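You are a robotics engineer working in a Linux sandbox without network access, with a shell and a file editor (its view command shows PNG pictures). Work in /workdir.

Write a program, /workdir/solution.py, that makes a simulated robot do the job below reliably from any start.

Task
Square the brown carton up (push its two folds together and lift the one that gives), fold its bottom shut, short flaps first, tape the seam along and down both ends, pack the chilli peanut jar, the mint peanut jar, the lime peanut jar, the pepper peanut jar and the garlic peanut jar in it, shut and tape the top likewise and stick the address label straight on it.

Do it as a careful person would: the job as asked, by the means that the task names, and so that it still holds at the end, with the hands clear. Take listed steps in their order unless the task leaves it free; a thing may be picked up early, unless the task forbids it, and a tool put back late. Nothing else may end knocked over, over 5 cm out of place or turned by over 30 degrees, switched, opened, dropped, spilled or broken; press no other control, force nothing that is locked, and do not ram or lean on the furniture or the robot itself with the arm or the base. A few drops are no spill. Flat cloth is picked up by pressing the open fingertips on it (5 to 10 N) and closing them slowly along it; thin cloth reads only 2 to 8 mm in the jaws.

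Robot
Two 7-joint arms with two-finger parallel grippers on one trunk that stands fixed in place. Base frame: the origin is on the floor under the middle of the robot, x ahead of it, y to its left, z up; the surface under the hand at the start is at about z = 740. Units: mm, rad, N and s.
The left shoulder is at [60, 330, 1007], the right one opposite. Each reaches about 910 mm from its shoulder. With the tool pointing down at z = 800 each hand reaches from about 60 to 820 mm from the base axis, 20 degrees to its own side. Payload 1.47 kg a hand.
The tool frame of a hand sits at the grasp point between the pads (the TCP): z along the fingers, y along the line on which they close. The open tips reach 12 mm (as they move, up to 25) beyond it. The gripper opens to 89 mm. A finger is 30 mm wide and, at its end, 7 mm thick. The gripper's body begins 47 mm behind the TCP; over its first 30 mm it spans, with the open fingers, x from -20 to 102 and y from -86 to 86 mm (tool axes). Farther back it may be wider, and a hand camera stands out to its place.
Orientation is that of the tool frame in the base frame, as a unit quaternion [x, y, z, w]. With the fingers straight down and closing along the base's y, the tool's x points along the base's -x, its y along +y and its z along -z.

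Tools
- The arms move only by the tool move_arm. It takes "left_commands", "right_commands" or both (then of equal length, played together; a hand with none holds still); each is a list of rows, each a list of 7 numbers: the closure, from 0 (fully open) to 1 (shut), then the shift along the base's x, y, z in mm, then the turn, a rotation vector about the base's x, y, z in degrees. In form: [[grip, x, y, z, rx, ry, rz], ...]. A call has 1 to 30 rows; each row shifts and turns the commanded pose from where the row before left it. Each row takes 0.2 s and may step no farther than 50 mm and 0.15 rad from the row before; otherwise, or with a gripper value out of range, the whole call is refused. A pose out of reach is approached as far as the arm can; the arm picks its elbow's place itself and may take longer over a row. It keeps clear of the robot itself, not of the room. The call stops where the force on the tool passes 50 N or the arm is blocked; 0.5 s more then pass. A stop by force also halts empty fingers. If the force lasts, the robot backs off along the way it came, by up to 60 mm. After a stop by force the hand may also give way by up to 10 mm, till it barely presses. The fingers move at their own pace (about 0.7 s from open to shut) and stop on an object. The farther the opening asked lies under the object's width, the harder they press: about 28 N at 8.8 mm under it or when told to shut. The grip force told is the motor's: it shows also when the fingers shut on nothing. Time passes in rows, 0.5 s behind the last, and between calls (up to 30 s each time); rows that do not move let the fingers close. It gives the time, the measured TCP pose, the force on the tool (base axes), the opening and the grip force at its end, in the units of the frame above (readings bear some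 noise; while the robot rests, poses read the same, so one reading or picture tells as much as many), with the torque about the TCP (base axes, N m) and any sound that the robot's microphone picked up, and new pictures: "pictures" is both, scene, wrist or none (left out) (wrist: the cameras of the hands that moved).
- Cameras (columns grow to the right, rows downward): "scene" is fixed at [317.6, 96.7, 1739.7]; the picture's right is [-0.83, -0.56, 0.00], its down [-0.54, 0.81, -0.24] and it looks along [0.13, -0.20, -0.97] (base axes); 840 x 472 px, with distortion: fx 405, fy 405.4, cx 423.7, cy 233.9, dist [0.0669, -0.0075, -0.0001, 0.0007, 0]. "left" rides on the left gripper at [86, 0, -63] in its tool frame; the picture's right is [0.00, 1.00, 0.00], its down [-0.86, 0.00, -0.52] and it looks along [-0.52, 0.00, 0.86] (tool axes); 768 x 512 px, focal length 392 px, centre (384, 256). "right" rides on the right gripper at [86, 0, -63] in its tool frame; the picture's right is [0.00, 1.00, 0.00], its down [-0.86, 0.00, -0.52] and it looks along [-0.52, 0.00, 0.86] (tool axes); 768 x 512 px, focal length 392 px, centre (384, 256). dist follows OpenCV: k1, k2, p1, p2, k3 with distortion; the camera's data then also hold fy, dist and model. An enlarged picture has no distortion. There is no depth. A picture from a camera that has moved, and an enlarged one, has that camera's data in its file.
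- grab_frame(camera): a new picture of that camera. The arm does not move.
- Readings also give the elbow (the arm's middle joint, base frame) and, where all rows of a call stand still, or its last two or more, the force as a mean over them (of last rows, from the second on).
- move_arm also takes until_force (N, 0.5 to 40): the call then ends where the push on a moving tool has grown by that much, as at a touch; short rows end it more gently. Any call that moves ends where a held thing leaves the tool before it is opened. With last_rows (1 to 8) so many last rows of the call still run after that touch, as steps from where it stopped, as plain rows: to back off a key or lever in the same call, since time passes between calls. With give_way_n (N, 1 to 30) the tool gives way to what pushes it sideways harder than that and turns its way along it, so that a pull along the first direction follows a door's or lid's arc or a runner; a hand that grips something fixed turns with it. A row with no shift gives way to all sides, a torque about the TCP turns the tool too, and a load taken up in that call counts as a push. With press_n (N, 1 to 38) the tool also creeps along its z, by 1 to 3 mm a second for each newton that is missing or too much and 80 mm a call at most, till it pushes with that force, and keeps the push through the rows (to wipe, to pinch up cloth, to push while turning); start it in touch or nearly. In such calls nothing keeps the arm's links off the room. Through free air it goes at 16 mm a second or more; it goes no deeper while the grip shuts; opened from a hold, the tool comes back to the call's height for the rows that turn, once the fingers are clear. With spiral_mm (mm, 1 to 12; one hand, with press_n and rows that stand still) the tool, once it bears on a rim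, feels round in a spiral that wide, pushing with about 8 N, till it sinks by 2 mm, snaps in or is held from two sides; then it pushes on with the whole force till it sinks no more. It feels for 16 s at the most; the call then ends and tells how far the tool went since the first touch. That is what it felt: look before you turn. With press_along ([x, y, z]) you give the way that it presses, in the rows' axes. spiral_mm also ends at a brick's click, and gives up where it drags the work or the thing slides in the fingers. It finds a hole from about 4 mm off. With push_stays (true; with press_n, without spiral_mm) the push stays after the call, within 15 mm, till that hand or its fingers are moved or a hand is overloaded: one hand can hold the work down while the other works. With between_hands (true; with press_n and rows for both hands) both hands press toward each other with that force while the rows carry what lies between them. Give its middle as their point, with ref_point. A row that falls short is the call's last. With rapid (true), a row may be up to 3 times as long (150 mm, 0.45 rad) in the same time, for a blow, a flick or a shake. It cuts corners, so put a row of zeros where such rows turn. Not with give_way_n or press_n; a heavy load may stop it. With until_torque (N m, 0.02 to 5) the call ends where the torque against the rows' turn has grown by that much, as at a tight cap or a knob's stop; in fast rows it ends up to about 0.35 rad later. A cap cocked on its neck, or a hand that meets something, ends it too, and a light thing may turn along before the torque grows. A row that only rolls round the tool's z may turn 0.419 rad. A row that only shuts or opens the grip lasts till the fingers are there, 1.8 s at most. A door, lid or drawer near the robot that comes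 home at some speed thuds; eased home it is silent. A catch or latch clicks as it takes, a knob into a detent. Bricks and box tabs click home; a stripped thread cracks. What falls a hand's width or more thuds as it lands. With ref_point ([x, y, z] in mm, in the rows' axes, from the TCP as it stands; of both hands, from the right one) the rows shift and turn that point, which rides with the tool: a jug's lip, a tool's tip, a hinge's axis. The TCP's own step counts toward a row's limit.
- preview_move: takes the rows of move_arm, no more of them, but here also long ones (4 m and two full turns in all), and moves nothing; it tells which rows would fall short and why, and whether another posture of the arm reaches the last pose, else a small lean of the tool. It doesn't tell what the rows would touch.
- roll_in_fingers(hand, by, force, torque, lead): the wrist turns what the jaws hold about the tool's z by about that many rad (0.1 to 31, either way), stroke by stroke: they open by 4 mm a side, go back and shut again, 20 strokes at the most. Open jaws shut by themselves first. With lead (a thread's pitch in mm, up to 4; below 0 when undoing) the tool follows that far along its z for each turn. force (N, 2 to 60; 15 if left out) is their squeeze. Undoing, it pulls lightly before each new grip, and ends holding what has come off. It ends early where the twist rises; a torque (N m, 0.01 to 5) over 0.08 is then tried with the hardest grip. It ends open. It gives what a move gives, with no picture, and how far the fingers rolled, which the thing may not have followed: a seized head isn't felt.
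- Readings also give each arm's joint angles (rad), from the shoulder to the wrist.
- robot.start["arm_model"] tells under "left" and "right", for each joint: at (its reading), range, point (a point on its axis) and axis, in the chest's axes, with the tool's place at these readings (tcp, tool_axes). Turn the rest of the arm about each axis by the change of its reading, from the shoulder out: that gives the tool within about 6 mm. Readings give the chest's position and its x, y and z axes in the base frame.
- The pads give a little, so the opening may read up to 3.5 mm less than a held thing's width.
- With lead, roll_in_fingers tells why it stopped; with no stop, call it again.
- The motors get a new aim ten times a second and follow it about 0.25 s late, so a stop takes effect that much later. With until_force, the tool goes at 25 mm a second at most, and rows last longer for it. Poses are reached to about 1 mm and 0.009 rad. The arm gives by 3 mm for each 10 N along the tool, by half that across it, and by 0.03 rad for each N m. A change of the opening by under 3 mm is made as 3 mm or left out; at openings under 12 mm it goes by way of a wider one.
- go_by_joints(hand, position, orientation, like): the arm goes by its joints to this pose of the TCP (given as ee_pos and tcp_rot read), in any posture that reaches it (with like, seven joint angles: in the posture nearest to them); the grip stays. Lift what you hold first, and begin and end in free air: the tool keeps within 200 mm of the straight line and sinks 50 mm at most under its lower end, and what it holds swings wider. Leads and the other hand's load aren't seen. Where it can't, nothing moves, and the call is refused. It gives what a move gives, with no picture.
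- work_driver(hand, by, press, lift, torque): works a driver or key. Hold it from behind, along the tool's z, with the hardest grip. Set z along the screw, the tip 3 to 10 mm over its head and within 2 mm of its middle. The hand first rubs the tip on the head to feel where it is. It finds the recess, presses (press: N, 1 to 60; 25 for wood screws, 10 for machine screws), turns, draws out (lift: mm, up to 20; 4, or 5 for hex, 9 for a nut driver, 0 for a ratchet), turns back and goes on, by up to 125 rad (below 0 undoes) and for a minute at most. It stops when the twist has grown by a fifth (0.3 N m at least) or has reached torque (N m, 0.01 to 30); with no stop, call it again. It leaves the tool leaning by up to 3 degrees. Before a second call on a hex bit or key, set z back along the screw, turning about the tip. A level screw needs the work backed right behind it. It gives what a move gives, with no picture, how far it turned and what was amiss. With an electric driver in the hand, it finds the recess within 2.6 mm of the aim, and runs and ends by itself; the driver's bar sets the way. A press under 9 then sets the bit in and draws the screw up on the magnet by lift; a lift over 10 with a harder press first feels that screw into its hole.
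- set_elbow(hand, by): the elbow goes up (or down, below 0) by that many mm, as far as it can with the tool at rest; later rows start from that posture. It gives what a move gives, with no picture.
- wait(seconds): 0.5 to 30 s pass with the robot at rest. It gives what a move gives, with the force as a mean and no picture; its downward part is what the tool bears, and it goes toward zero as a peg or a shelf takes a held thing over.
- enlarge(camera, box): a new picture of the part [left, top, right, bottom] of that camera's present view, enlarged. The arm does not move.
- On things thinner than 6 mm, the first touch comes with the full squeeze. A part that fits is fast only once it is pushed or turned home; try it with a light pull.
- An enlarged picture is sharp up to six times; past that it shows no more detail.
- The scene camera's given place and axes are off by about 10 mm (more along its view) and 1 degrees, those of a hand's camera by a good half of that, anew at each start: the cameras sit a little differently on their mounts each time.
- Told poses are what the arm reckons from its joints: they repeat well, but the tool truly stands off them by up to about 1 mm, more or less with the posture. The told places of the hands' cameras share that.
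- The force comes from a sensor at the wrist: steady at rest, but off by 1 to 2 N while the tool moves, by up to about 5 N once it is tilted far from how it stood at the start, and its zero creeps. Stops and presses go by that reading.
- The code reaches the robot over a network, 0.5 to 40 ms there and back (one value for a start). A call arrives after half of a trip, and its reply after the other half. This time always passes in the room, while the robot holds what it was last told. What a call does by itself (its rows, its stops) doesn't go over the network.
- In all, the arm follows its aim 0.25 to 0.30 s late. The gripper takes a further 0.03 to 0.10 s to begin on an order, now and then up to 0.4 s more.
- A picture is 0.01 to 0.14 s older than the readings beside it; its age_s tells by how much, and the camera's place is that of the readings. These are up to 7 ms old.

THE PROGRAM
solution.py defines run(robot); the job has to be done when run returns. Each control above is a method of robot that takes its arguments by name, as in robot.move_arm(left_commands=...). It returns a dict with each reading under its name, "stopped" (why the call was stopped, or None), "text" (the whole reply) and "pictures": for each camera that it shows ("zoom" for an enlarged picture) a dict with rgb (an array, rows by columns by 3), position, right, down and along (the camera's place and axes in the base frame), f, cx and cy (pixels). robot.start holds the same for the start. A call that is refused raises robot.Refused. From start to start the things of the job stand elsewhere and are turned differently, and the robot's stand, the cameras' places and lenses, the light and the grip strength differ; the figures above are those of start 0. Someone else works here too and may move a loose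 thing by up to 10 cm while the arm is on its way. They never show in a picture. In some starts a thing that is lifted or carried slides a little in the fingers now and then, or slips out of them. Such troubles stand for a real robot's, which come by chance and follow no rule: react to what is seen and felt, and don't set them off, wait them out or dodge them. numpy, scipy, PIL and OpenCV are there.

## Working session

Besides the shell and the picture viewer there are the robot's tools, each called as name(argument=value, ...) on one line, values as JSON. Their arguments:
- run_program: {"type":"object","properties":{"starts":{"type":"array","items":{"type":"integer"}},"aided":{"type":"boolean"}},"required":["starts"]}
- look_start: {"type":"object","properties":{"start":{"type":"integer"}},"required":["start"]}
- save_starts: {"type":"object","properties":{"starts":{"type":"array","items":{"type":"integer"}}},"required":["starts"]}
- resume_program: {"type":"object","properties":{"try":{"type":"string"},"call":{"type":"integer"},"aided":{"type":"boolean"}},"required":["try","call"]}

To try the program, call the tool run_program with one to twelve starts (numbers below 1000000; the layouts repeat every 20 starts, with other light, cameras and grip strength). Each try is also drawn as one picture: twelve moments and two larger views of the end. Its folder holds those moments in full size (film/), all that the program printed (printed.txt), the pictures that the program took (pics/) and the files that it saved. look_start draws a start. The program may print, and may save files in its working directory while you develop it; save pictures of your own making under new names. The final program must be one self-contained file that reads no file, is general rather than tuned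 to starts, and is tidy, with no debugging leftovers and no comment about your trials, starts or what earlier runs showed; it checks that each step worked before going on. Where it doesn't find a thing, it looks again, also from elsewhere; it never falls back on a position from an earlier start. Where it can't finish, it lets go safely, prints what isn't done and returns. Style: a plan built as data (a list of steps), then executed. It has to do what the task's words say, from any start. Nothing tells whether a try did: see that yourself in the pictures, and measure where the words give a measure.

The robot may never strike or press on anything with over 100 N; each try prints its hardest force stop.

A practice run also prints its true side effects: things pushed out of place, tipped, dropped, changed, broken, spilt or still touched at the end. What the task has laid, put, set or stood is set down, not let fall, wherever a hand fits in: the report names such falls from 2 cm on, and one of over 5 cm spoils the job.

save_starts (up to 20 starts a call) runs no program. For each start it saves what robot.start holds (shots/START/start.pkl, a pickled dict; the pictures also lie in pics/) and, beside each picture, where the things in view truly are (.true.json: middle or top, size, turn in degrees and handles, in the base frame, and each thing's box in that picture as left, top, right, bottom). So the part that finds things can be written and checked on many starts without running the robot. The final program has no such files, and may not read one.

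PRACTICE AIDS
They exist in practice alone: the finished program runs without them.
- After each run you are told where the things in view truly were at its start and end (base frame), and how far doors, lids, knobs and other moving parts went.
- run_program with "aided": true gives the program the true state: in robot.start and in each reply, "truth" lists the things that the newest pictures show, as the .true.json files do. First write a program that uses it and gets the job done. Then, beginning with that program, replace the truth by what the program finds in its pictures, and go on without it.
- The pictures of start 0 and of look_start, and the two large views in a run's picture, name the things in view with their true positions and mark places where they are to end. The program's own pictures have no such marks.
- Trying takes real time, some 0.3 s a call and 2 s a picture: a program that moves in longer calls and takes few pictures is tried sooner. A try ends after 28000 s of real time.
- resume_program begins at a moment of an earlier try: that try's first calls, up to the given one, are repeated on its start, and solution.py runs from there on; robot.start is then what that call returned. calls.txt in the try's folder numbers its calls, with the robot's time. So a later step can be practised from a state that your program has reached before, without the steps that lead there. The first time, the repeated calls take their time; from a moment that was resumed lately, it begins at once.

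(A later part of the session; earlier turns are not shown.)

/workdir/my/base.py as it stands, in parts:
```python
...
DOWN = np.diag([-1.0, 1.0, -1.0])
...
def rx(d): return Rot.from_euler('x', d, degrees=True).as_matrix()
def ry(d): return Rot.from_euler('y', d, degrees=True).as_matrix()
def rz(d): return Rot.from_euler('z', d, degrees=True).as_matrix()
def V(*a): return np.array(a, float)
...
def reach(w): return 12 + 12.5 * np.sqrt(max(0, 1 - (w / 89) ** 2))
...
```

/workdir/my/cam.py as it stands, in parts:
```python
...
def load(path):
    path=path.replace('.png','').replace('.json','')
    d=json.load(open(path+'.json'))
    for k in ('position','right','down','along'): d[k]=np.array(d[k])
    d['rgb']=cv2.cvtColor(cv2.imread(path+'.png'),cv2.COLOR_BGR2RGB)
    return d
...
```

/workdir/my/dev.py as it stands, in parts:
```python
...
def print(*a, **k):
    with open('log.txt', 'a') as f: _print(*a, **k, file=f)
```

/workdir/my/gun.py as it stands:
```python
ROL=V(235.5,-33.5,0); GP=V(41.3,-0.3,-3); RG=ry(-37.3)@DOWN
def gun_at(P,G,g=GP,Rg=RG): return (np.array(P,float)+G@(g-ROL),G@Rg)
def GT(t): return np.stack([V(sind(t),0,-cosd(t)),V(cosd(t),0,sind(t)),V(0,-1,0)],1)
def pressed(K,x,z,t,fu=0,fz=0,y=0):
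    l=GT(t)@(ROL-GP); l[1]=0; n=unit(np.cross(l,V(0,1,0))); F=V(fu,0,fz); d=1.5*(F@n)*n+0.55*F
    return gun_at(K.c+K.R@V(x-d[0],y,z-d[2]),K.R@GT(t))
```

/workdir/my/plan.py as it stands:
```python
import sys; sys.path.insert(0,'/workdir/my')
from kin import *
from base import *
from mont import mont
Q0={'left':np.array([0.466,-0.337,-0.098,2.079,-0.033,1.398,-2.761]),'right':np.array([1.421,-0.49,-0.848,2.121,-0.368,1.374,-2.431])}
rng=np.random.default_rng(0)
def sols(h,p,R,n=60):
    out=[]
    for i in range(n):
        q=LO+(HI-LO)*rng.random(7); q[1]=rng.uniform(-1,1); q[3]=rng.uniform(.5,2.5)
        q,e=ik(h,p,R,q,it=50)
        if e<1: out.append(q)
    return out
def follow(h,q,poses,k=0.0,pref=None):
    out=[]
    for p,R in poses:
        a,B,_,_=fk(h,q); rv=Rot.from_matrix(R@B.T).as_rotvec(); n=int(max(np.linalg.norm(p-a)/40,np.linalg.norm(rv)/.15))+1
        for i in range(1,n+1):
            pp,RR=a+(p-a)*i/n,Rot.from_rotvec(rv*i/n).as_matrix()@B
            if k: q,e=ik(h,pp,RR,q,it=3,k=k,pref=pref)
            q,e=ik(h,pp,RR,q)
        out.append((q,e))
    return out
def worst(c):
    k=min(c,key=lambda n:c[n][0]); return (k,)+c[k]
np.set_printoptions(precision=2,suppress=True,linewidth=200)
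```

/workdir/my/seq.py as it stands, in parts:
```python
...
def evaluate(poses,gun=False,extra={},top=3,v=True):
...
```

```bash
cd /workdir; python3 - <<'EOF'
import json,glob
import numpy as np
for s in range(20):
    T={}
    for f in glob.glob(f'shots/{s}/pics/*.true.json'):
        d=json.load(open(f))
        for t in (d if isinstance(d,list) else d.get('things',d)): T[t['name']]=t
    g=lambda n:(tuple(int(x) for x in T[n]['centre'][:2])+(int(T[n]['yaw']),)) if n in T else None
    print(s,'carton',g('brown carton'),'mint',g('mint peanut jar'),'pepper',g('pepper peanut jar'),'board',g('jar board'),'label',g('address label'),'gun',g('red tape gun'))
EOF
sed -i "s/'mast':/'gun':((500,-530,770),(160,75,32),np.eye(3)),'mast':/" my/kin.py
cat > my/t9.py <<'EOF'
from seq import *
import itertools
def side(h,c,yaw,psi,half,lam,spin,w):
    s=1 if h=='left' else -1
    R=rz(yaw)@ry(psi)@rx(-s*(90-lam))@rz(spin)@DOWN
    ax=R[:,1] if spin%180==0 else R[:,0]; e=6.5 if spin%180==0 else 15
    n=rz(yaw)@V(0,s,0); off=-np.sign(ax@n)*ax*e
    return (V(*c)+n*half-off-R[:,2]*reach(w),R,w)
for h in ('left','right'):
  for spin,w,lam in ((180,0,35),(180,0,48),(0,0,35),(0,0,48),(90 if h=='left' else -90,44,33),(-90 if h=='left' else 90,44,50)):
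    for p0 in (-40,-55):
      print(h,spin,lam,p0,end=' ')
      P=[side(h,(470,-200,z),0,psi,118,lam,spin,w) for z,psi in ((837,p0),(900,p0),(900,p0+90),(812,p0+90))]
      evaluate([{h:p} for p in P])
EOF
cd my; python3 t9.py
```

```text
0 carton (465, -140, -89) mint (426, 73, -93) pepper (518, 69, -102) board (474, 117, -93) label (688, 84, -83) gun None
1 carton (506, -117, -86) mint (418, 91, -99) pepper (509, 77, -108) board None label (690, 71, -91) gun None
2 carton (467, -127, -84) mint (418, 74, -96) pepper (509, 65, -105) board None label (697, 82, -84) gun None
3 carton (448, -147, -100) mint (419, 74, -90) pepper (511, 74, -99) board (465, 120, -90) label (683, 87, -87) gun None
4 carton (490, -135, -79) mint (409, 81, -96) pepper (501, 72, -105) board (459, 122, -96) label (681, 124, -91) gun None
5 carton (506, -149, -85) mint (411, 77, -89) pepper (503, 80, -98) board (456, 125, -89) label (696, 90, -98) gun None
6 carton (448, -125, -79) mint (395, 77, -92) pepper (487, 74, -101) board (443, 122, -92) label (691, 98, -87) gun None
7 carton (500, -157, -89) mint (404, 79, -97) pepper (495, 69, -106) board (455, 120, -97) label (683, 86, -84) gun None
8 carton (444, -131, -84) mint (389, 76, -93) pepper (481, 72, -102) board None label (673, 81, -96) gun None
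9 carton (469, -143, -87) mint (423, 71, -88) pepper (515, 74, -97) board (467, 118, -88) label (682, 132, -108) gun None
10 carton (477, -149, -65) mint (411, 80, -94) pepper (503, 73, -103) board None label (694, 107, -114) gun None
11 carton (483, -135, -77) mint (399, 86, -97) pepper (490, 75, -106) board (450, 126, -97) label (702, 68, -88) gun None
12 carton (493, -118, -90) mint (404, 84, -92) pepper (496, 80, -101) board None label (699, 108, -58) gun None
13 carton (463, -138, -101) mint (428, 70, -87) pepper (520, 75, -96) board (471, 118, -87) label (669, 78, -81) gun None
14 carton (452, -151, -76) mint (389, 74, -90) pepper (481, 74, -99) board (435, 120, -90) label (695, 72, -90) gun None
15 carton (475, -125, -90) mint (419, 74, -90) pepper (511, 74, -99) board (465, 120, -90) label (669, 85, -90) gun None
16 carton (475, -125, -90) mint (419, 74, -90) pepper (511, 74, -99) board (465, 120, -90) label (669, 85, -90) gun None
17 carton (475, -125, -90) mint (419, 74, -90) pepper (511, 74, -99) board None label (669, 85, -90) gun None
18 carton (475, -125, -90) mint (419, 74, -90) pepper (511, 74, -99) board (465, 120, -90) label (669, 85, -90) gun None
19 carton (475, -125, -90) mint (419, 74, -90) pepper (511, 74, -99) board (465, 120, -90) label (669, 85, -90) gun None
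left 180 35 -40 score -20 | l lim 0.67 j5 self 84 ('jars', -13, 7) q0 [ 0.6  0.3  0.1  2.3  2.4  0.7 -2. ] | pair None 14
left 180 35 -55 score -6 | l lim 0.43 j5 self 83 ('jars', -4, 7) q0 [ 0.6  0.3  0.   2.4  2.6  0.8 -2.4] | pair None 14
left 180 48 -40 score 12 | l lim 0.37 j5 self 84 ('jars', 8, 7) q0 [ 0.7  0.3  0.   2.2  2.7  0.3 -2.1] | pair None 14
left 180 48 -55 score 26 | l lim 0.14 j5 self 83 ('jars', 17, 7) q0 [ 1.7  0.4 -0.9  2.4  2.9  0.7 -2.2] | pair None 14
left 0 35 -40 score -20 | l lim 0.15 j4 self 78 ('jars', -13, 7) q0 [-0.3  0.5  0.9  2.2  2.5  0.4  0.8] | pair None 14
left 0 35 -55 score -6 | l lim 0.27 j5 self 83 ('wall', -4, 3) q0 [-0.4  0.6  1.   2.3  2.7  0.6  0.2] | pair None 14
left 0 48 -40 left unreachable
left 0 48 -55 left unreachable
left 90 33 -40 score -30 | l lim 0.09 j7 self 82 ('jars', -20, 7) q0 [0.4 0.3 0.2 2.3 2.3 0.7 2.7] | pair None 14
left 90 33 -55 score -27 | l lim 0.10 j7 self 85 ('jars', -18, 7) q0 [0.4 0.4 0.2 2.4 2.5 0.8 2.3] | pair None 14
left -90 50 -40 score -48 | l lim 0.32 j5 self 84 ('jars', -32, 7) q0 [ 0.7  0.3  0.   2.2  2.7  0.3 -0.6] | pair None 14
left -90 50 -55 score -46 | l lim 0.02 j5 self 83 ('jars', -31, 7) q0 [ 1.1  0.3 -0.4  2.3  3.   0.6 -1. ] | pair None 14
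right 180 35 -40 score 18 | r lim 0.69 j4 self 85 ('table', 12, 7) q0 [-0.4  0.2 -0.2  2.5  1.3  1.2 -1.9] | pair None 14
right 180 35 -55 score 34 | r lim 0.63 j4 self 84 ('gun', 23, 7) q0 [-0.4  0.3 -0.2  2.5  1.4  1.3 -2.2] | pair None 14
right 180 48 -40 score 34 | r lim 0.54 j4 self 85 ('table', 23, 7) q0 [-0.2  0.  -0.3  2.6  1.4  1.  -1.8] | pair None 14
right 180 48 -55 score 64 | r lim 0.44 j4 self 84 ('gun', 43, 7) q0 [ 0.8  0.2 -1.3  2.7  1.7  1.2 -2.2] | pair None 14
right 0 35 -40 score 22 | r lim 0.15 j7 self 85 ('gun', 15, 7) q0 [-0.5  0.2  0.   2.5  1.3  1.2  1.3] | pair None 14
right 0 35 -55 score 34 | r lim 0.26 j7 self 84 ('gun', 23, 7) q0 [-0.4  0.3 -0.2  2.5  1.4  1.3  0.9] | pair None 14
right 0 48 -40 score 48 | r lim 0.24 j7 self 75 ('gun', 36, 7) q0 [ 0.8  0.1 -1.3  2.6  1.4  1.   1.3] | pair None 14
right 0 48 -55 score 57 | r lim 0.32 j7 self 84 ('table', 38, 7) q0 [ 0.4  0.1 -0.9  2.7  1.6  1.1  0.9] | pair None 14
right -90 33 -40 right unreachable
right -90 33 -55 right unreachable
right 90 50 -40 score -12 | r lim 0.54 j4 self 83 ('gun', -8, 7) q0 [-0.2  0.  -0.2  2.6  1.4  0.9 -0.3] | pair None 14
right 90 50 -55 score -10 | r lim 0.46 j4 self 83 ('gun', -7, 7) q0 [-0.2  0.1 -0.3  2.7  1.7  1.1 -0.7] | pair None 14
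```

```bash
cd /workdir; ls; ls my; cat my/base.py; cat my/dev.py; cat my/mk.sh
```

```text
my
pics
runs
shots
solution.py
start0
a.png
b.png
base.py
cam.py
dev.py
fake.py
flaps.py
gfit.py
gun.py
kin.py
last.sh
mk.sh
mont.py
plan.py
seq.py
st.py
t1.py
t2.py
t3.py
t4.py
t5.py
t6.py
t7.py
t8.py
t9.py
import numpy as np, cv2, json, pickle
from scipy.spatial.transform import Rotation as Rot

DOWN = np.diag([-1.0, 1.0, -1.0])
HANDS = ('left', 'right')
def rx(d): return Rot.from_euler('x', d, degrees=True).as_matrix()
def ry(d): return Rot.from_euler('y', d, degrees=True).as_matrix()
def rz(d): return Rot.from_euler('z', d, degrees=True).as_matrix()
def V(*a): return np.array(a, float)
def unit(a): return np.array(a, float) / np.linalg.norm(a)
def sind(a): return np.sin(np.radians(a))
def cosd(a): return np.cos(np.radians(a))
def frame(z, x):
    z = unit(z); x = unit(np.array(x, float) - z * (z @ np.array(x, float)))
    return np.stack([x, np.cross(z, x), z], 1)
np.set_printoptions(precision=1, suppress=True, linewidth=200)

class Bot:
    def __init__(s, robot):
        s.r = robot; s.last = robot.start
        s.grip = {h: float(np.clip(1 - robot.start[h + '_grip_width'] / 89, 0, 1)) for h in HANDS}
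        s.cmd = {}; s.sync()
    def sync(s, *hs):
        for h in hs or HANDS: s.cmd[h] = (s.pos(h), s.rot(h))
    def pos(s, h): return np.array(s.last[h + '_ee_pos'])
    def rot(s, h): return Rot.from_quat(s.last[h + '_tcp_rot']).as_matrix()
    def force(s, h): return np.array(s.last[h + '_contact_force'])
    def torque(s, h): return np.array(s.last[h + '_wrist_torque'])
    def go(s, left=None, right=None, step=45, turn=0.14, hold=0, **kw):
        ways = {h: w for h, w in (('left', left), ('right', right)) if w}
        m = max(len(w) for w in ways.values())
        rows = {h: [] for h in ways}; at = {h: s.cmd[h] for h in ways}; poses = {h: [] for h in ways}
        for k in range(m):
            seg = {}; n = 1
            for h, w in ways.items():
                p, R = at[h]; q, Q, g = (tuple(w[k]) + (None,))[:3] if k < len(w) else (None, None, None)
                q = p if q is None else np.array(q, float); Q = R if Q is None else Q
                rv = Rot.from_matrix(Q @ R.T).as_rotvec()
                n = int(max(n, np.ceil(np.linalg.norm(q - p) / step), np.ceil(np.linalg.norm(rv) / turn)))
                seg[h] = (q - p, rv, p, R, s.grip[h], s.grip[h] if g is None else g); at[h] = (q, Q)
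            for h, (d, rv, p, R, g0, g1) in seg.items():
                s.grip[h] = g1
                rows[h] += [[float(x) for x in (g0 + (g1 - g0) * (i + 1) / n, *(d / n), *np.degrees(rv / n))] for i in range(n)]
                poses[h] += [(p + d * (i + 1) / n, Rot.from_rotvec(rv * (i + 1) / n).as_matrix() @ R) for i in range(n)]
        for h in ways:
            rows[h] += [[s.grip[h]] + [0.0] * 6] * hold; poses[h] += [at[h]] * hold
        n = len(rows[h])
        for i in range(0, n, 30):
            s.last = s.r.move_arm(**{h + '_commands': r[i:i + 30] for h, r in rows.items()}, **kw)
            if s.last['stopped'] or 'out of reach' in s.last['text']:
                s.sync(*ways); break
            for h in ways: s.cmd[h] = poses[h][min(i + 29, n - 1)]
        return s.last
    def jgo(s, h, p, R, like=None):
        kw = {} if like is None else {'like': [float(x) for x in like]}
        s.last = s.r.go_by_joints(hand=h, position=[float(x) for x in p], orientation=[float(x) for x in Rot.from_matrix(R).as_quat()], **kw)
        s.cmd[h] = (np.array(p, float), R)
    def setgrip(s, h, g):
        s.grip[h] = g; return s.go(**{h: [(None, None)]})
    def show(s, tag='', hs=HANDS):
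        print(tag, *[f"{h[0]} p{s.pos(h)} F{s.force(h)} T{np.round(s.torque(h)*100)} w{s.last[h+'_grip_width']}" for h in hs])

CAM = V(86, 0, -63)
def cam_pose(target, dist, yaw, pitch):
    R = rz(yaw) @ ry(-(pitch - 31.15)) @ DOWN
    al = R @ V(-0.517, 0, 0.856)
    return np.array(target) - al * dist - R @ CAM, R
def tip(p, R, off=(0, 0, 24.5)):
    return np.array(p, float) - R @ np.array(off, float), R

Z = V(0, 0, 1)
def reach(w): return 12 + 12.5 * np.sqrt(max(0, 1 - (w / 89) ** 2))
class Box:
    def __init__(s, c, yaw): s.c = np.array(c, float); s.R = rz(yaw)
    def at(s, p, R, off=(0, 0, 0), w=None):
        R = s.R @ R
        return (s.c + s.R @ np.array(p, float) - R @ np.array(off, float), R) + (() if w is None else (1 - w / 89,))
def arc(hinge, d, be, r, gap=0):
    d = np.array(d, float)
    return np.array(hinge, float) + r * (d * sind(be) + Z * cosd(be)) + (2 + gap) * (Z * sind(be) - d * cosd(be))

import time as _time
KNOWN = ('time:', 'left_', 'right_', 'chest', 'left joints allow', 'right joints allow')
class Log:
    """development wrapper: numbers the calls and prints what is unusual in the replies"""
    def __init__(s, robot, quiet=False):
        s._r = robot; s.n = 0; s.start = robot.start; s.Refused = robot.Refused; s.quiet = quiet; s.truth = {}; s.t0=_time.time()
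        s._take(robot.start)
    def _take(s, r):
        s.seen = []
        for t in r.get('truth', []) or []:
            s.truth[t['name']] = t; s.seen.append(t['name'])
    def __getattr__(s, name):
        f = getattr(s._r, name)
        def call(**kw):
            r = f(**kw); s.n += 1; s._take(r)
            with open('states.jsonl', 'a') as fh: fh.write(json.dumps({'n': s.n, 'call': name, **{k: v for k, v in r.items() if k not in ('pictures', 'text')}}) + '\n')
            extra = [l for l in r['text'].split('\n') if l and not l.startswith(KNOWN) and 'so far' not in l]
            if extra and name not in ('enlarge','grab_frame'): print(f'   [{s.n} {name}]', ' | '.join(extra)[:600])
            return r
        return call
    def carton(s):
        T = s.truth; c = T.get('brown carton') if 'brown carton' in s.seen else None
        o = f"   carton {c['centre']} yaw {c['yaw']} tilt {c['tilt']} " if c else '   '
        c = T.get('brown carton inside') if 'brown carton inside' in s.seen else None
        if c: o += f"inside {c['top']} yaw {c['yaw']} "
        for n in sorted(s.seen, key=lambda n: n.split()[::-1]):
            t = T[n]
            if 'now' in t:
                w = n.split()[2:]
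                o += ' ' + w[0][0].upper() + {'wall': 'w', 'top': 't', 'bottom': 'b'}[w[1]] + f"={t['now']:.0f}"
        if 'red tape gun' in s.seen:
            t = T['red tape gun']; o += f" | gun {t['centre']} yaw {t['yaw']} tilt {t['tilt']} h {t.get('handles')}"
        print(o)

_print = print
def print(*a, **k):
    with open('log.txt', 'a') as f: _print(*a, **k, file=f)
#!/bin/bash
# usage: my/mk.sh TRY CALL < run.py
cd /workdir; cat my/base.py my/dev.py - > solution.py; python3 my/fake.py "$@"
```

```bash
cd /workdir; cat my/flaps.py; cat my/gun.py; cat my/last.sh; cat my/st.py
```

```text
def ok(r):
    if r['stopped'] or 'out of reach' in r['text']: raise RuntimeError('stopped')
def on_flap(K,hinge,d,R,be,r,gap=0,shift=(0,0,0),w=0):
    """the fingertip's end face rolls on the flap, its middle r from the hinge"""
    d=V(*d); e=d*sind(be)+Z*cosd(be); n=Z*sind(be)-d*cosd(be)
    P=[R@V(i*15,j*6.5,0) for i in (1,-1) for j in (1,-1)]
    low=min(P,key=lambda p:p@(n-0.05*d)); side=np.cross(e,n)
    flat=unit(np.cross(side,R[:,2])); flat*=np.sign(flat@(d+Z))
    p=V(*hinge)+e*(r+low@flat-low@e)+n*(2+gap-low@n)+V(*shift)
    return K.at(p,R,(0,0,reach(w)),w)
def fold(b,K,look):
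    def N(be,gap=0,up=0,w=0,dx=0): return on_flap(K,(-117,-14,0),(1,0,0),rx(np.interp(be,[52,66,85],[0,14,25]))@rz(-270)@DOWN,be,60,gap,(dx+w/2,0,up),w)
    def F(be,gap=0,up=0): return on_flap(K,(117,4,0),(-1,0,0),rx(-16)@ry(27)@DOWN,be,62,gap,(0,0,up))
    ok(b.go(left=[K.at((40,200,130),rx(-16)@rz(45)@DOWN),F(0,15,60),F(0,15)],right=[K.at((-60,-220,130),rz(-225)@DOWN),N(0,18,70),N(0,18)],hold=1)); b.show('start')
    for be in range(15,91,15):
        ok(b.go(right=[N(be-7),N(be)],left=[F(be-7),F(be)],step=8,turn=0.07,hold=1)); b.show(be)
        if be==45: look()
    look()
    ok(b.go(right=[N(90,2)]+[N(90,3,0,w,w*.26) for w in range(12,73,10)]+[N(90,-3,0,72,19)],left=[F(96)],hold=1)); b.show('spread'); look()
    def LL(be,gap=0,up=0,w=0,dy=0,lean=20): return on_flap(K,(-72,96.5,3),(0,-1,0),rx(-lean)@DOWN,be,64,gap,(0,dy,up),w)
    def LR(be,gap=0,up=0): return on_flap(K,(12,-96.5,3),(0,1,0),rx(25)@rz(-270)@DOWN,be,66,gap,(0,0,up))
    p=b.cmd['left'][0]
    ok(b.go(left=[(p+K.R@V(25,10,50),None),(p+K.R@V(25,40,115),None),K.at((30,130,120),rx(-20)@DOWN,(0,0,24.5)),LL(0,20,50),LL(0,12)],hold=1)); b.show('left out'); look()
    for be in range(20,81,20):
        ok(b.go(left=[LL(be-10),LL(be)],step=8,hold=1)); b.show(be)
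    look()
    p=b.cmd['right'][0]
    ok(b.go(right=[(p+K.R@V(0,-20,45),None),(p+K.R@V(0,-50,130),None),LR(0,25,60),LR(0,12)],left=[LL(80),LL(80),LL(90,-7)],hold=1)); b.show('right out'); look()
    for be in (20,40,60,75,90):
        ok(b.go(right=[LR(be-8),LR(be)],step=8,hold=1)); b.show(be)
    look()
    ok(b.go(left=[LL(90,2+w/20,0,w,-w*32/44,20-w*20/44) for w in (0,11,22,33,44)]+[LL(90,-9,0,44,-32,0)],right=[LR(90,-5)],hold=1)); b.show('pressed')
    ok(b.go(right=[LR(90,30),(b.cmd['right'][0]+K.R@V(0,-120,100),None)],hold=2)); b.show('right off'); look()
def true_box(robot,z):
    T=robot.truth; f=T['brown carton']; yaw=(f['yaw']+360)%360-180
    c=V(*f['centre'])+rz(yaw)@V(0,-96.5,0); c[2]=z
    return Box(c,yaw)
ROL=V(235.5,-33.5,0); GP=V(41.3,-0.3,-3); RG=ry(-37.3)@DOWN
def gun_at(P,G,g=GP,Rg=RG): return (np.array(P,float)+G@(g-ROL),G@Rg)
def GT(t): return np.stack([V(sind(t),0,-cosd(t)),V(cosd(t),0,sind(t)),V(0,-1,0)],1)
def pressed(K,x,z,t,fu=0,fz=0,y=0):
    l=GT(t)@(ROL-GP); l[1]=0; n=unit(np.cross(l,V(0,1,0))); F=V(fu,0,fz); d=1.5*(F@n)*n+0.55*F
    return gun_at(K.c+K.R@V(x-d[0],y,z-d[2]),K.R@GT(t))
#!/bin/bash
d=$(ls -d /workdir/runs/* | tail -1); echo $d; cat $d/log.txt | cut -c1-${1:-190}; tail -5 $d/printed.txt
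import sys,json,glob; sys.path.insert(0,'/workdir/my')
from kin import *
d=sorted(glob.glob('/workdir/runs/*'))[-1] if len(sys.argv)<3 else glob.glob('/workdir/runs/'+sys.argv[2]+'*')[0]
S=[json.loads(l) for l in open(d+'/states.jsonl')][int(sys.argv[1])-1]
q={h:np.array(S[h+'_joint angles']) for h in ('left','right')}; w={h:S[h+'_grip_width'] for h in q}
print(q,'pair',pair_clear(q['left'],q['right'],w['left'],w['right']),'self',[round(self_clear(h,q[h],w[h])) for h in q])
cv2.imwrite('/workdir/my/a.png',view([caps(h,q[h],w[h]) for h in q],list(WORLD.values())[:5],0.4))
```

```bash
cd /workdir; cat my/kin.py; cat my/fake.py; cat my/seq.py
```

```text
import numpy as np, cv2
from scipy.spatial.transform import Rotation as Rot
PT=np.array([[0,0,0],[0,0,0],[0,0,293],[52.5,0,293],[-25,0,635.5],[-25,0,635.5],[-101,0,732.5]],float)
TCP=np.array([-101,0,882.3]); R0=np.diag([-1.,-1,1])
LO=np.array([-3.054,-2.024,-3.054,-0.052,-3.054,-1.658,-3.054]); HI=np.array([3.054,2.059,3.054,3.159,3.054,3.106,3.054])
def base(h): return np.array([60,330 if h=='left' else -330,1007.])
def axes(h):
    s=-1 if h=='left' else 1
    return np.array([[0,0,s],[0,1,0],[0,0,s],[0,1,0],[0,0,s],[0,1,0],[0,0,s]],float)
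def rotm(a,t):
    K=np.array([[0,-a[2],a[1]],[a[2],0,-a[0]],[-a[1],a[0],0]]); return np.eye(3)+np.sin(t)*K+(1-np.cos(t))*K@K
def fk(h,q):
    R=np.eye(3);t=base(h);A=axes(h);F=[];P=[];W=[]
    for i in range(7):
        P.append(R@PT[i]+t);W.append(R@A[i])
        Ri=rotm(A[i],q[i]); t=t+R@(PT[i]-Ri@PT[i]);R=R@Ri;F.append((R,t))
    p=R@TCP+t;P=np.array(P);W=np.array(W)
    J=np.vstack([np.cross(W,p-P).T,W.T])
    return p,R@R0,J,F
def ik(h,p,R,q,it=60,pref=None,k=0.0):
    q=np.array(q,float)
    for _ in range(it):
        a,B,J,_F=fk(h,q); e=np.r_[(p-a)/300,Rot.from_matrix(R@B.T).as_rotvec()]; J=J.copy(); J[:3]/=300
        n=np.linalg.norm(e)
        if n<2e-4 and k==0: break
        if n>0.3: e*=0.3/n
        w=np.ones(7)
        for rep in range(3):
            Jw=J*w; Ji=Jw.T@np.linalg.inv(Jw@Jw.T+1e-4*np.eye(6)); dq=w*(Ji@e)
            if k: dq+=w*((np.eye(7)-Ji@Jw)@(k*((pref if pref is not None else (LO+HI)/2)-q)))
            bad=((q+dq<LO)|(q+dq>HI))&(w>0)
            if not bad.any(): break
            w[bad]=0
        q=np.clip(q+dq,LO,HI)
    a,B,_J,_F=fk(h,q)
    return q,np.linalg.norm(p-a)+300*np.linalg.norm(Rot.from_matrix(R@B.T).as_rotvec())
# link, from, to, radius (zero pose coordinates)
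CAPS=[(0,(0,0,-267),(0,0,0),50),(1,(0,0,0),(0,-90,0),50),(1,(0,-90,0),(0,-75,70),48),(1,(0,-75,70),(0,0,130),46),(1,(0,0,130),(0,0,200),46),
      (2,(0,0,200),(52.5,0,293),47),(3,(52.5,0,293),(52.5,80,293),46),(3,(52.5,80,293),(-25,40,370),45),(3,(-25,40,370),(-25,0,400),43),(3,(-25,0,400),(-25,0,480),42),
      (4,(-25,0,480),(-25,70,550),32),(4,(-25,70,550),(-25,82,635.5),34),(5,(-25,70,635.5),(-25,-10,635.5),39),(5,(-25,-5,635.5),(-101,0,630),39),(5,(-101,0,630),(-101,0,725),38)]
HAND=[((0,-17,-130),(0,17,-130),33),((0,-25,-70),(0,25,-70),27),((0,-22,-100),(0,22,-100),30),((95,0,-78),(95,0,-78),22),((90,0,-80),(35,0,-125),8),((-42,0,-95),(-42,0,-110),17)]
def caps(h,q,width=0):
    mirror=h=='right'
    p,R,J,F=fk(h,q);out=[]
    m=np.array([1,-1 if mirror else 1,1])
    for l,a,b,r in CAPS:
        Q,t=F[l]; out.append((Q@(m*a)+t,Q@(m*b)+t,r,l))
    for a,b,r in HAND: out.append((R@np.array(a,float)+p,R@np.array(b,float)+p,r,7))
    e=12+12.5*np.sqrt(max(0,1-(width/89)**2))
    for s in (1,-1):
        for x in (-9,9): out.append((R@np.array([x,s*(width/2+5),e-6])+p,R@np.array([x,s*(width/2+7),e-50])+p,6,8))
        out.append((R@np.array([0,s*(width/2+9),e-50])+p,R@np.array([0,s*(44+width*0.38),-40-width*0.35])+p,9,8))
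    return out

def seg_pts(cs,step=15):
    P=[];Rr=[];L=[]
    for a,b,r,l in cs:
        n=int(np.linalg.norm(b-a)/step)+2
        for t in np.linspace(0,1,n): P.append(a+(b-a)*t);Rr.append(r);L.append(l)
    return np.array(P),np.array(Rr),np.array(L)
def box_dist(P,c,half,R=np.eye(3)):
    q=np.abs((P-np.array(c,float))@R)-np.array(half,float)
_l=Rot.from_euler('y',20,degrees=True).as_matrix()
WORLD={'table':((650,-400,640),(355,950,100),np.eye(3)),'jars':((460,120,783),(135,80,43),np.eye(3)),'feeder':((705,95,777),(65,85,38),np.eye(3)),
       'leaflet':((797,-220,872),(4,210,141),_l),'trunk':((40,0,640),(140,470,100),np.eye(3)),'wall':((500,590,1000),(1000,100,1000),np.eye(3)),'gun':((500,-530,770),(160,75,32),np.eye(3)),'mast':((-90,0,1200),(30,35,500),np.eye(3))}
def clear(h,q,width=0,extra={},minlink=1,maxlink=8):
    P,r,L=seg_pts(caps(h,q,width)); k=(L>=minlink)&(L<=maxlink); P,r,L=P[k],r[k],L[k]; out={}
    for n,(c,hf,R) in {**WORLD,**extra}.items():
        d=box_dist(P,c,hf,R)-r; i=d.argmin(); out[n]=(round(d[i]),int(L[i]))
    return out
def self_clear(h,q,width=0):
    P,r,L=seg_pts(caps(h,q,width)); D=np.linalg.norm(P[:,None]-P[None],axis=2)-r[:,None]-r[None]
    m=((L[:,None]<=1)&(L[None]>=4))|((L[:,None]<=3)&(L[None]>=7))|((L[:,None]==4)&(L[None]>=7))
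    return D[m].min()
def pair_clear(ql,qr,wl=0,wr=0):
    P,r,L=seg_pts(caps('left',ql,wl)); Q,s,M=seg_pts(caps('right',qr,wr))
    D=np.linalg.norm(P[:,None]-Q[None],axis=2)-r[:,None]-s[None]; i=np.unravel_index(D.argmin(),D.shape)
    return round(D.min()),int(L[i[0]]),int(M[i[1]])
def view(items,boxes,s=0.45):
    """three orthographic views; items: list of capsule lists"""
    ims=[]
    for eu,ev,ou,ov,W,H in (((0,-1,0),(-1,0,0),600,950,1400,1100),((0,-1,0),(0,0,-1),600,1600,1400,900),((1,0,0),(0,0,-1),150,1600,1150,900)):
        eu=np.array(eu);ev=np.array(ev);im=np.full((int(1100*s),int(W*s),3),255,np.uint8); dep=np.cross(eu,ev)
        f=lambda P:(int((P@eu+ou)*s),int((P@ev+ov)*s))
        for c,hf,R in boxes:
            C=[np.array(c)+R@(np.array(hf)*[i,j,k]) for i in(1,-1) for j in(1,-1) for k in(1,-1)]
            for i in range(8):
                for j in (1,2,4):
                    if i^j>i: cv2.line(im,f(C[i]),f(C[i^j]),(0,90,160),1)
        for k,cs in enumerate(items):
            for a,b,r,l in sorted(cs,key=lambda c:-(c[0]+c[1])@dep):
                col=[(230,170,170),(170,170,230),(120,200,120)][k%3]
                cv2.line(im,f(a),f(b),(60,60,60),int(2*r*s)+2); cv2.line(im,f(a),f(b),col,max(1,int(2*r*s)))
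        ims.append(im)
    return np.hstack(ims)
"""dry run: python3 my/fake.py TRY CALL  (kinematics only)"""
import sys,json,pickle,os; sys.path.insert(0,'/workdir/my')
from kin import *
H=('left','right')
def state(tr,call):
    if call==0:
        s=pickle.load(open(f'/workdir/shots/{tr}/start.pkl','rb')); return s
    d=f'/workdir/runs/{tr}'; S=[json.loads(l) for l in open(d+'/states.jsonl')]
    n=len([l for l in open(d+'/calls.txt') if l.strip() and l.split()[0].isdigit()])
    return S[call-(n-len(S))-1]
class Refused(Exception): pass
class Fake:
    Refused=Refused
    def __init__(s,st,verbose=True):
        s.start=dict(st,text=''); s.q={h:np.array(st[h+'_joint angles']) for h in H}
        s.p={h:(np.array(st[h+'_ee_pos']),Rot.from_quat(st[h+'_tcp_rot']).as_matrix()) for h in H}; s.w={h:st[h+'_grip_width'] for h in H}; s.n=0; s.t=0; s.extra={}; s.trace=[]
    def reply(s,text=''):
        r={'stopped':None,'text':text,'truth':[],'pictures':{},'time':s.t}
        for h in H:
            r[h+'_ee_pos']=list(s.p[h][0]); r[h+'_tcp_rot']=list(Rot.from_matrix(s.p[h][1]).as_quat()); r[h+'_contact_force']=[0,0,0]; r[h+'_wrist_torque']=[0,0,0]; r[h+'_grip_width']=s.w[h]; r[h+'_finger_force']=0; r[h+'_joint angles']=list(s.q[h])
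        return r
    def move_arm(s,left_commands=None,right_commands=None,**kw):
        s.n+=1; C={h:c for h,c in zip(H,(left_commands,right_commands)) if c}; W={}
        def note(k,v,info=''):
            if k not in W or v<W[k][0]: W[k]=(round(float(v),2),info)
        for i in range(len(list(C.values())[0])):
            s.t+=0.2
            for h,c in C.items():
                row=c[i]; p,R=s.p[h]; p=p+np.array(row[1:4]); R=Rot.from_rotvec(np.radians(row[4:7])).as_matrix()@R; s.p[h]=(p,R); s.w[h]=89*(1-row[0])
                q,e=ik(h,p,R,s.q[h])
                if e>1: note(h+' UNREACHABLE',-e,f'row {i} {np.round(p)} q{np.round(q,2)}')
                if np.abs(q-s.q[h]).max()>0.6: note(h+' jump',-np.abs(q-s.q[h]).max(),f'row {i}')
                s.q[h]=q
                if q[3]<0.75: note(h+' stretched',q[3],f'row {i} {np.round(p)}')
                m=np.minimum(q-LO,HI-q)
                if m.min()<0.1: note(h+' limit',m.min(),f'j{m.argmin()+1} row {i}')
                for k,(d,l) in clear(h,q,s.w[h],extra=s.extra).items():
                    if d<(12 if l<8 else 1) and not (k=='table' and l==8): note(f'{h} {k}',d,f'link {l} row {i}')
                d=self_clear(h,q,s.w[h])
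                if d<15: note(h+' self',d,f'row {i}')
            d=pair_clear(s.q['left'],s.q['right'],s.w['left'],s.w['right'])
            if d[0]<(25 if min(d[1:])>=7 else 55): note('pair',d[0],f'links {d[1:]} row {i}')
        s.t+=0.5; s.trace.append({h:s.q[h].copy() for h in H})
        if W: sys.stdout.write(f'call {s.n}: '+'; '.join(f'{k} {v[0]} {v[1]}' for k,v in W.items())+'\n')
        return s.reply()
    def __getattr__(s,name):
        def f(**kw): s.n+=1; return s.reply()
        return f
if __name__=='__main__':
    os.makedirs('/tmp/dry',exist_ok=True); src=open('/workdir/solution.py').read(); os.chdir('/tmp/dry'); g={'DRY':True}; exec(src,g)
    f=Fake(state(sys.argv[1],int(sys.argv[2]))); g['run'](f); print('dry ok',f.n,'calls',round(f.t),'s',{h:np.round(f.q[h],2) for h in H})
    if len(sys.argv)>3:
        ims=[view([caps(h,f.trace[int(k)][h],f.w[h]) for h in H],list(WORLD.values())[:5]+g.get('BOXES',[]),0.33) for k in sys.argv[3:]]
        cv2.imwrite('/workdir/my/a.png',np.vstack(ims))
import sys; sys.path.insert(0,'/workdir/my')
from plan import *
exec(open('/workdir/my/gun.py').read())
def null(h,q,ref=None):
    J=fk(h,q)[2].copy(); J[:3]/=300; n=np.linalg.svd(J)[2][-1]; return n*np.sign(n[2] if ref is None else n@ref)
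def manifold(h,q,n=5,step=0.3):
    p,R=fk(h,q)[:2]; out=[q]
    for sg in (1,-1):
        a=q; ref=sg*null(h,q)
        for i in range(n):
            ref=null(h,a,ref); a,e=ik(h,p,R,a+step*ref)
            if e>1: break
            out.append(a)
    return out
def dense(poses,step=40,turn=0.2):
    """poses: list of dict hand->(p,R,w); returns the same, finer"""
    out=[poses[0]]
    for a,b in zip(poses,poses[1:]):
        n=1
        for h in a: n=max(n,int(np.linalg.norm(a[h][0]-b[h][0])/step)+1,int(Rot.from_matrix(b[h][1]@a[h][1].T).magnitude()/turn)+1)
        for i in range(1,n+1):
            out.append({h:(a[h][0]+(b[h][0]-a[h][0])*i/n,Rot.from_rotvec(Rot.from_matrix(b[h][1]@a[h][1].T).as_rotvec()*i/n).as_matrix()@a[h][1],a[h][2]+(b[h][2]-a[h][2])*i/n) for h in a})
    return out
def seed(h,p,R):
    best=None
    for j7 in (-2.4,-0.8,0.8,2.4):
      for j5 in (0,1.2,-1.2):
        q,e=ik(h,p,R,[0.3 if h=='left' else 0,0,0,2,j5,1.2,j7],it=8,k=0.1,pref=np.array([0.3 if h=='left' else 0,0,0,2,0,1.2,0])); q,e=ik(h,p,R,q)
        c=e*10+abs(q[2])+0.3*abs(q[4])+0.1*abs(q[6])+(q[5]<0)*3+(abs(q[6])>2.9)*2
        if best is None or c<best[0]: best=(c,q)
    return best[1]
def track(h,q,D,extra={}):
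    Q=[];E=0
    for d in D:
        q,e=ik(h,d[h][0],d[h][1],q); Q.append(q); E=max(E,e)
        if e>3: return None
    Q=np.array(Q); m=np.minimum(Q-LO,HI-Q); m[:,3]=np.minimum(m[:,3],Q[:,3]-0.6)
    w=min((worst(clear(h,q,d[h][2],maxlink=7,extra=extra)) for q,d in zip(Q,D)),key=lambda t:t[1]); sc=min(self_clear(h,q,d[h][2]) for q,d in zip(Q,D))
    return dict(Q=Q,lim=m.min(),j=m.min(0).argmin()+1,world=w,self=sc,score=min(m.min()*200,w[1]*1.5,sc-20))
def guncaps(p,R):
    G=R@RG.T; f=lambda *a: p+G@(V(*a)-GP)
    return [(f(-50,0,0),f(70,0,0),14,9),(f(110,27,0),f(150,27,0),32,9),(f(130,7,0),f(130,47,0),32,9),(f(150,0,0),f(230,-28,0),22,9)]
def pairc(ql,qr,d,gun):
    P,r,L=seg_pts(caps('left',ql,d['left'][2]),25); Q,s,M=seg_pts(caps('right',qr,d['right'][2])+(guncaps(*d['right'][:2]) if gun else []),25)
    D=np.linalg.norm(P[:,None]-Q[None],axis=2)-r[:,None]-s[None]-35*(np.minimum(L[:,None],M[None])<7); i=np.unravel_index(D.argmin(),D.shape)
    return round(D.min()),int(L[i[0]]),int(M[i[1]])
def evaluate(poses,gun=False,extra={},top=3,v=True):
    D=dense(poses); T={}
    for h in D[0]:
        c=[track(h,q,D,extra) for q in manifold(h,seed(h,*D[0][h][:2]))]; T[h]=sorted([t for t in c if t],key=lambda t:-t['score'])[:top]
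        if not T[h]: print(h,'unreachable'); return None
    best=None
    if len(T)==1: h=list(T)[0]; best=(T[h][0]['score'],{h:T[h][0]},None)
    else:
      for a in T['left']:
        for b in T['right']:
            pc=min(pairc(x,y,d,gun)+(i,) for i,(x,y,d) in enumerate(zip(a['Q'],b['Q'],D))); s=min(a['score'],b['score'],pc[0]*1.5)
            if best is None or s>best[0]: best=(s,{'left':a,'right':b},pc)
    if v: print(f'score {best[0]:.0f}',*[f"| {h[0]} lim {t['lim']:.2f} j{t['j']} self {t['self']:.0f} {t['world']} q0 {np.round(t['Q'][0],1)}" for h,t in best[1].items()],'| pair',best[2],len(D),flush=True)
    return best,D
def draw(res,idx,boxes=[],gun=False,s=0.3):
    best,D=res; ims=[]
    for i in idx:
        it=[caps(h,t['Q'][i],D[i][h][2]) for h,t in best[1].items()]+([guncaps(*D[i]['right'][:2])] if gun else [])
        ims.append(view(it,list(WORLD.values())[:5]+[WORLD['mast']]+boxes,s))
    cv2.imwrite('/workdir/my/a.png',np.vstack(ims))
```

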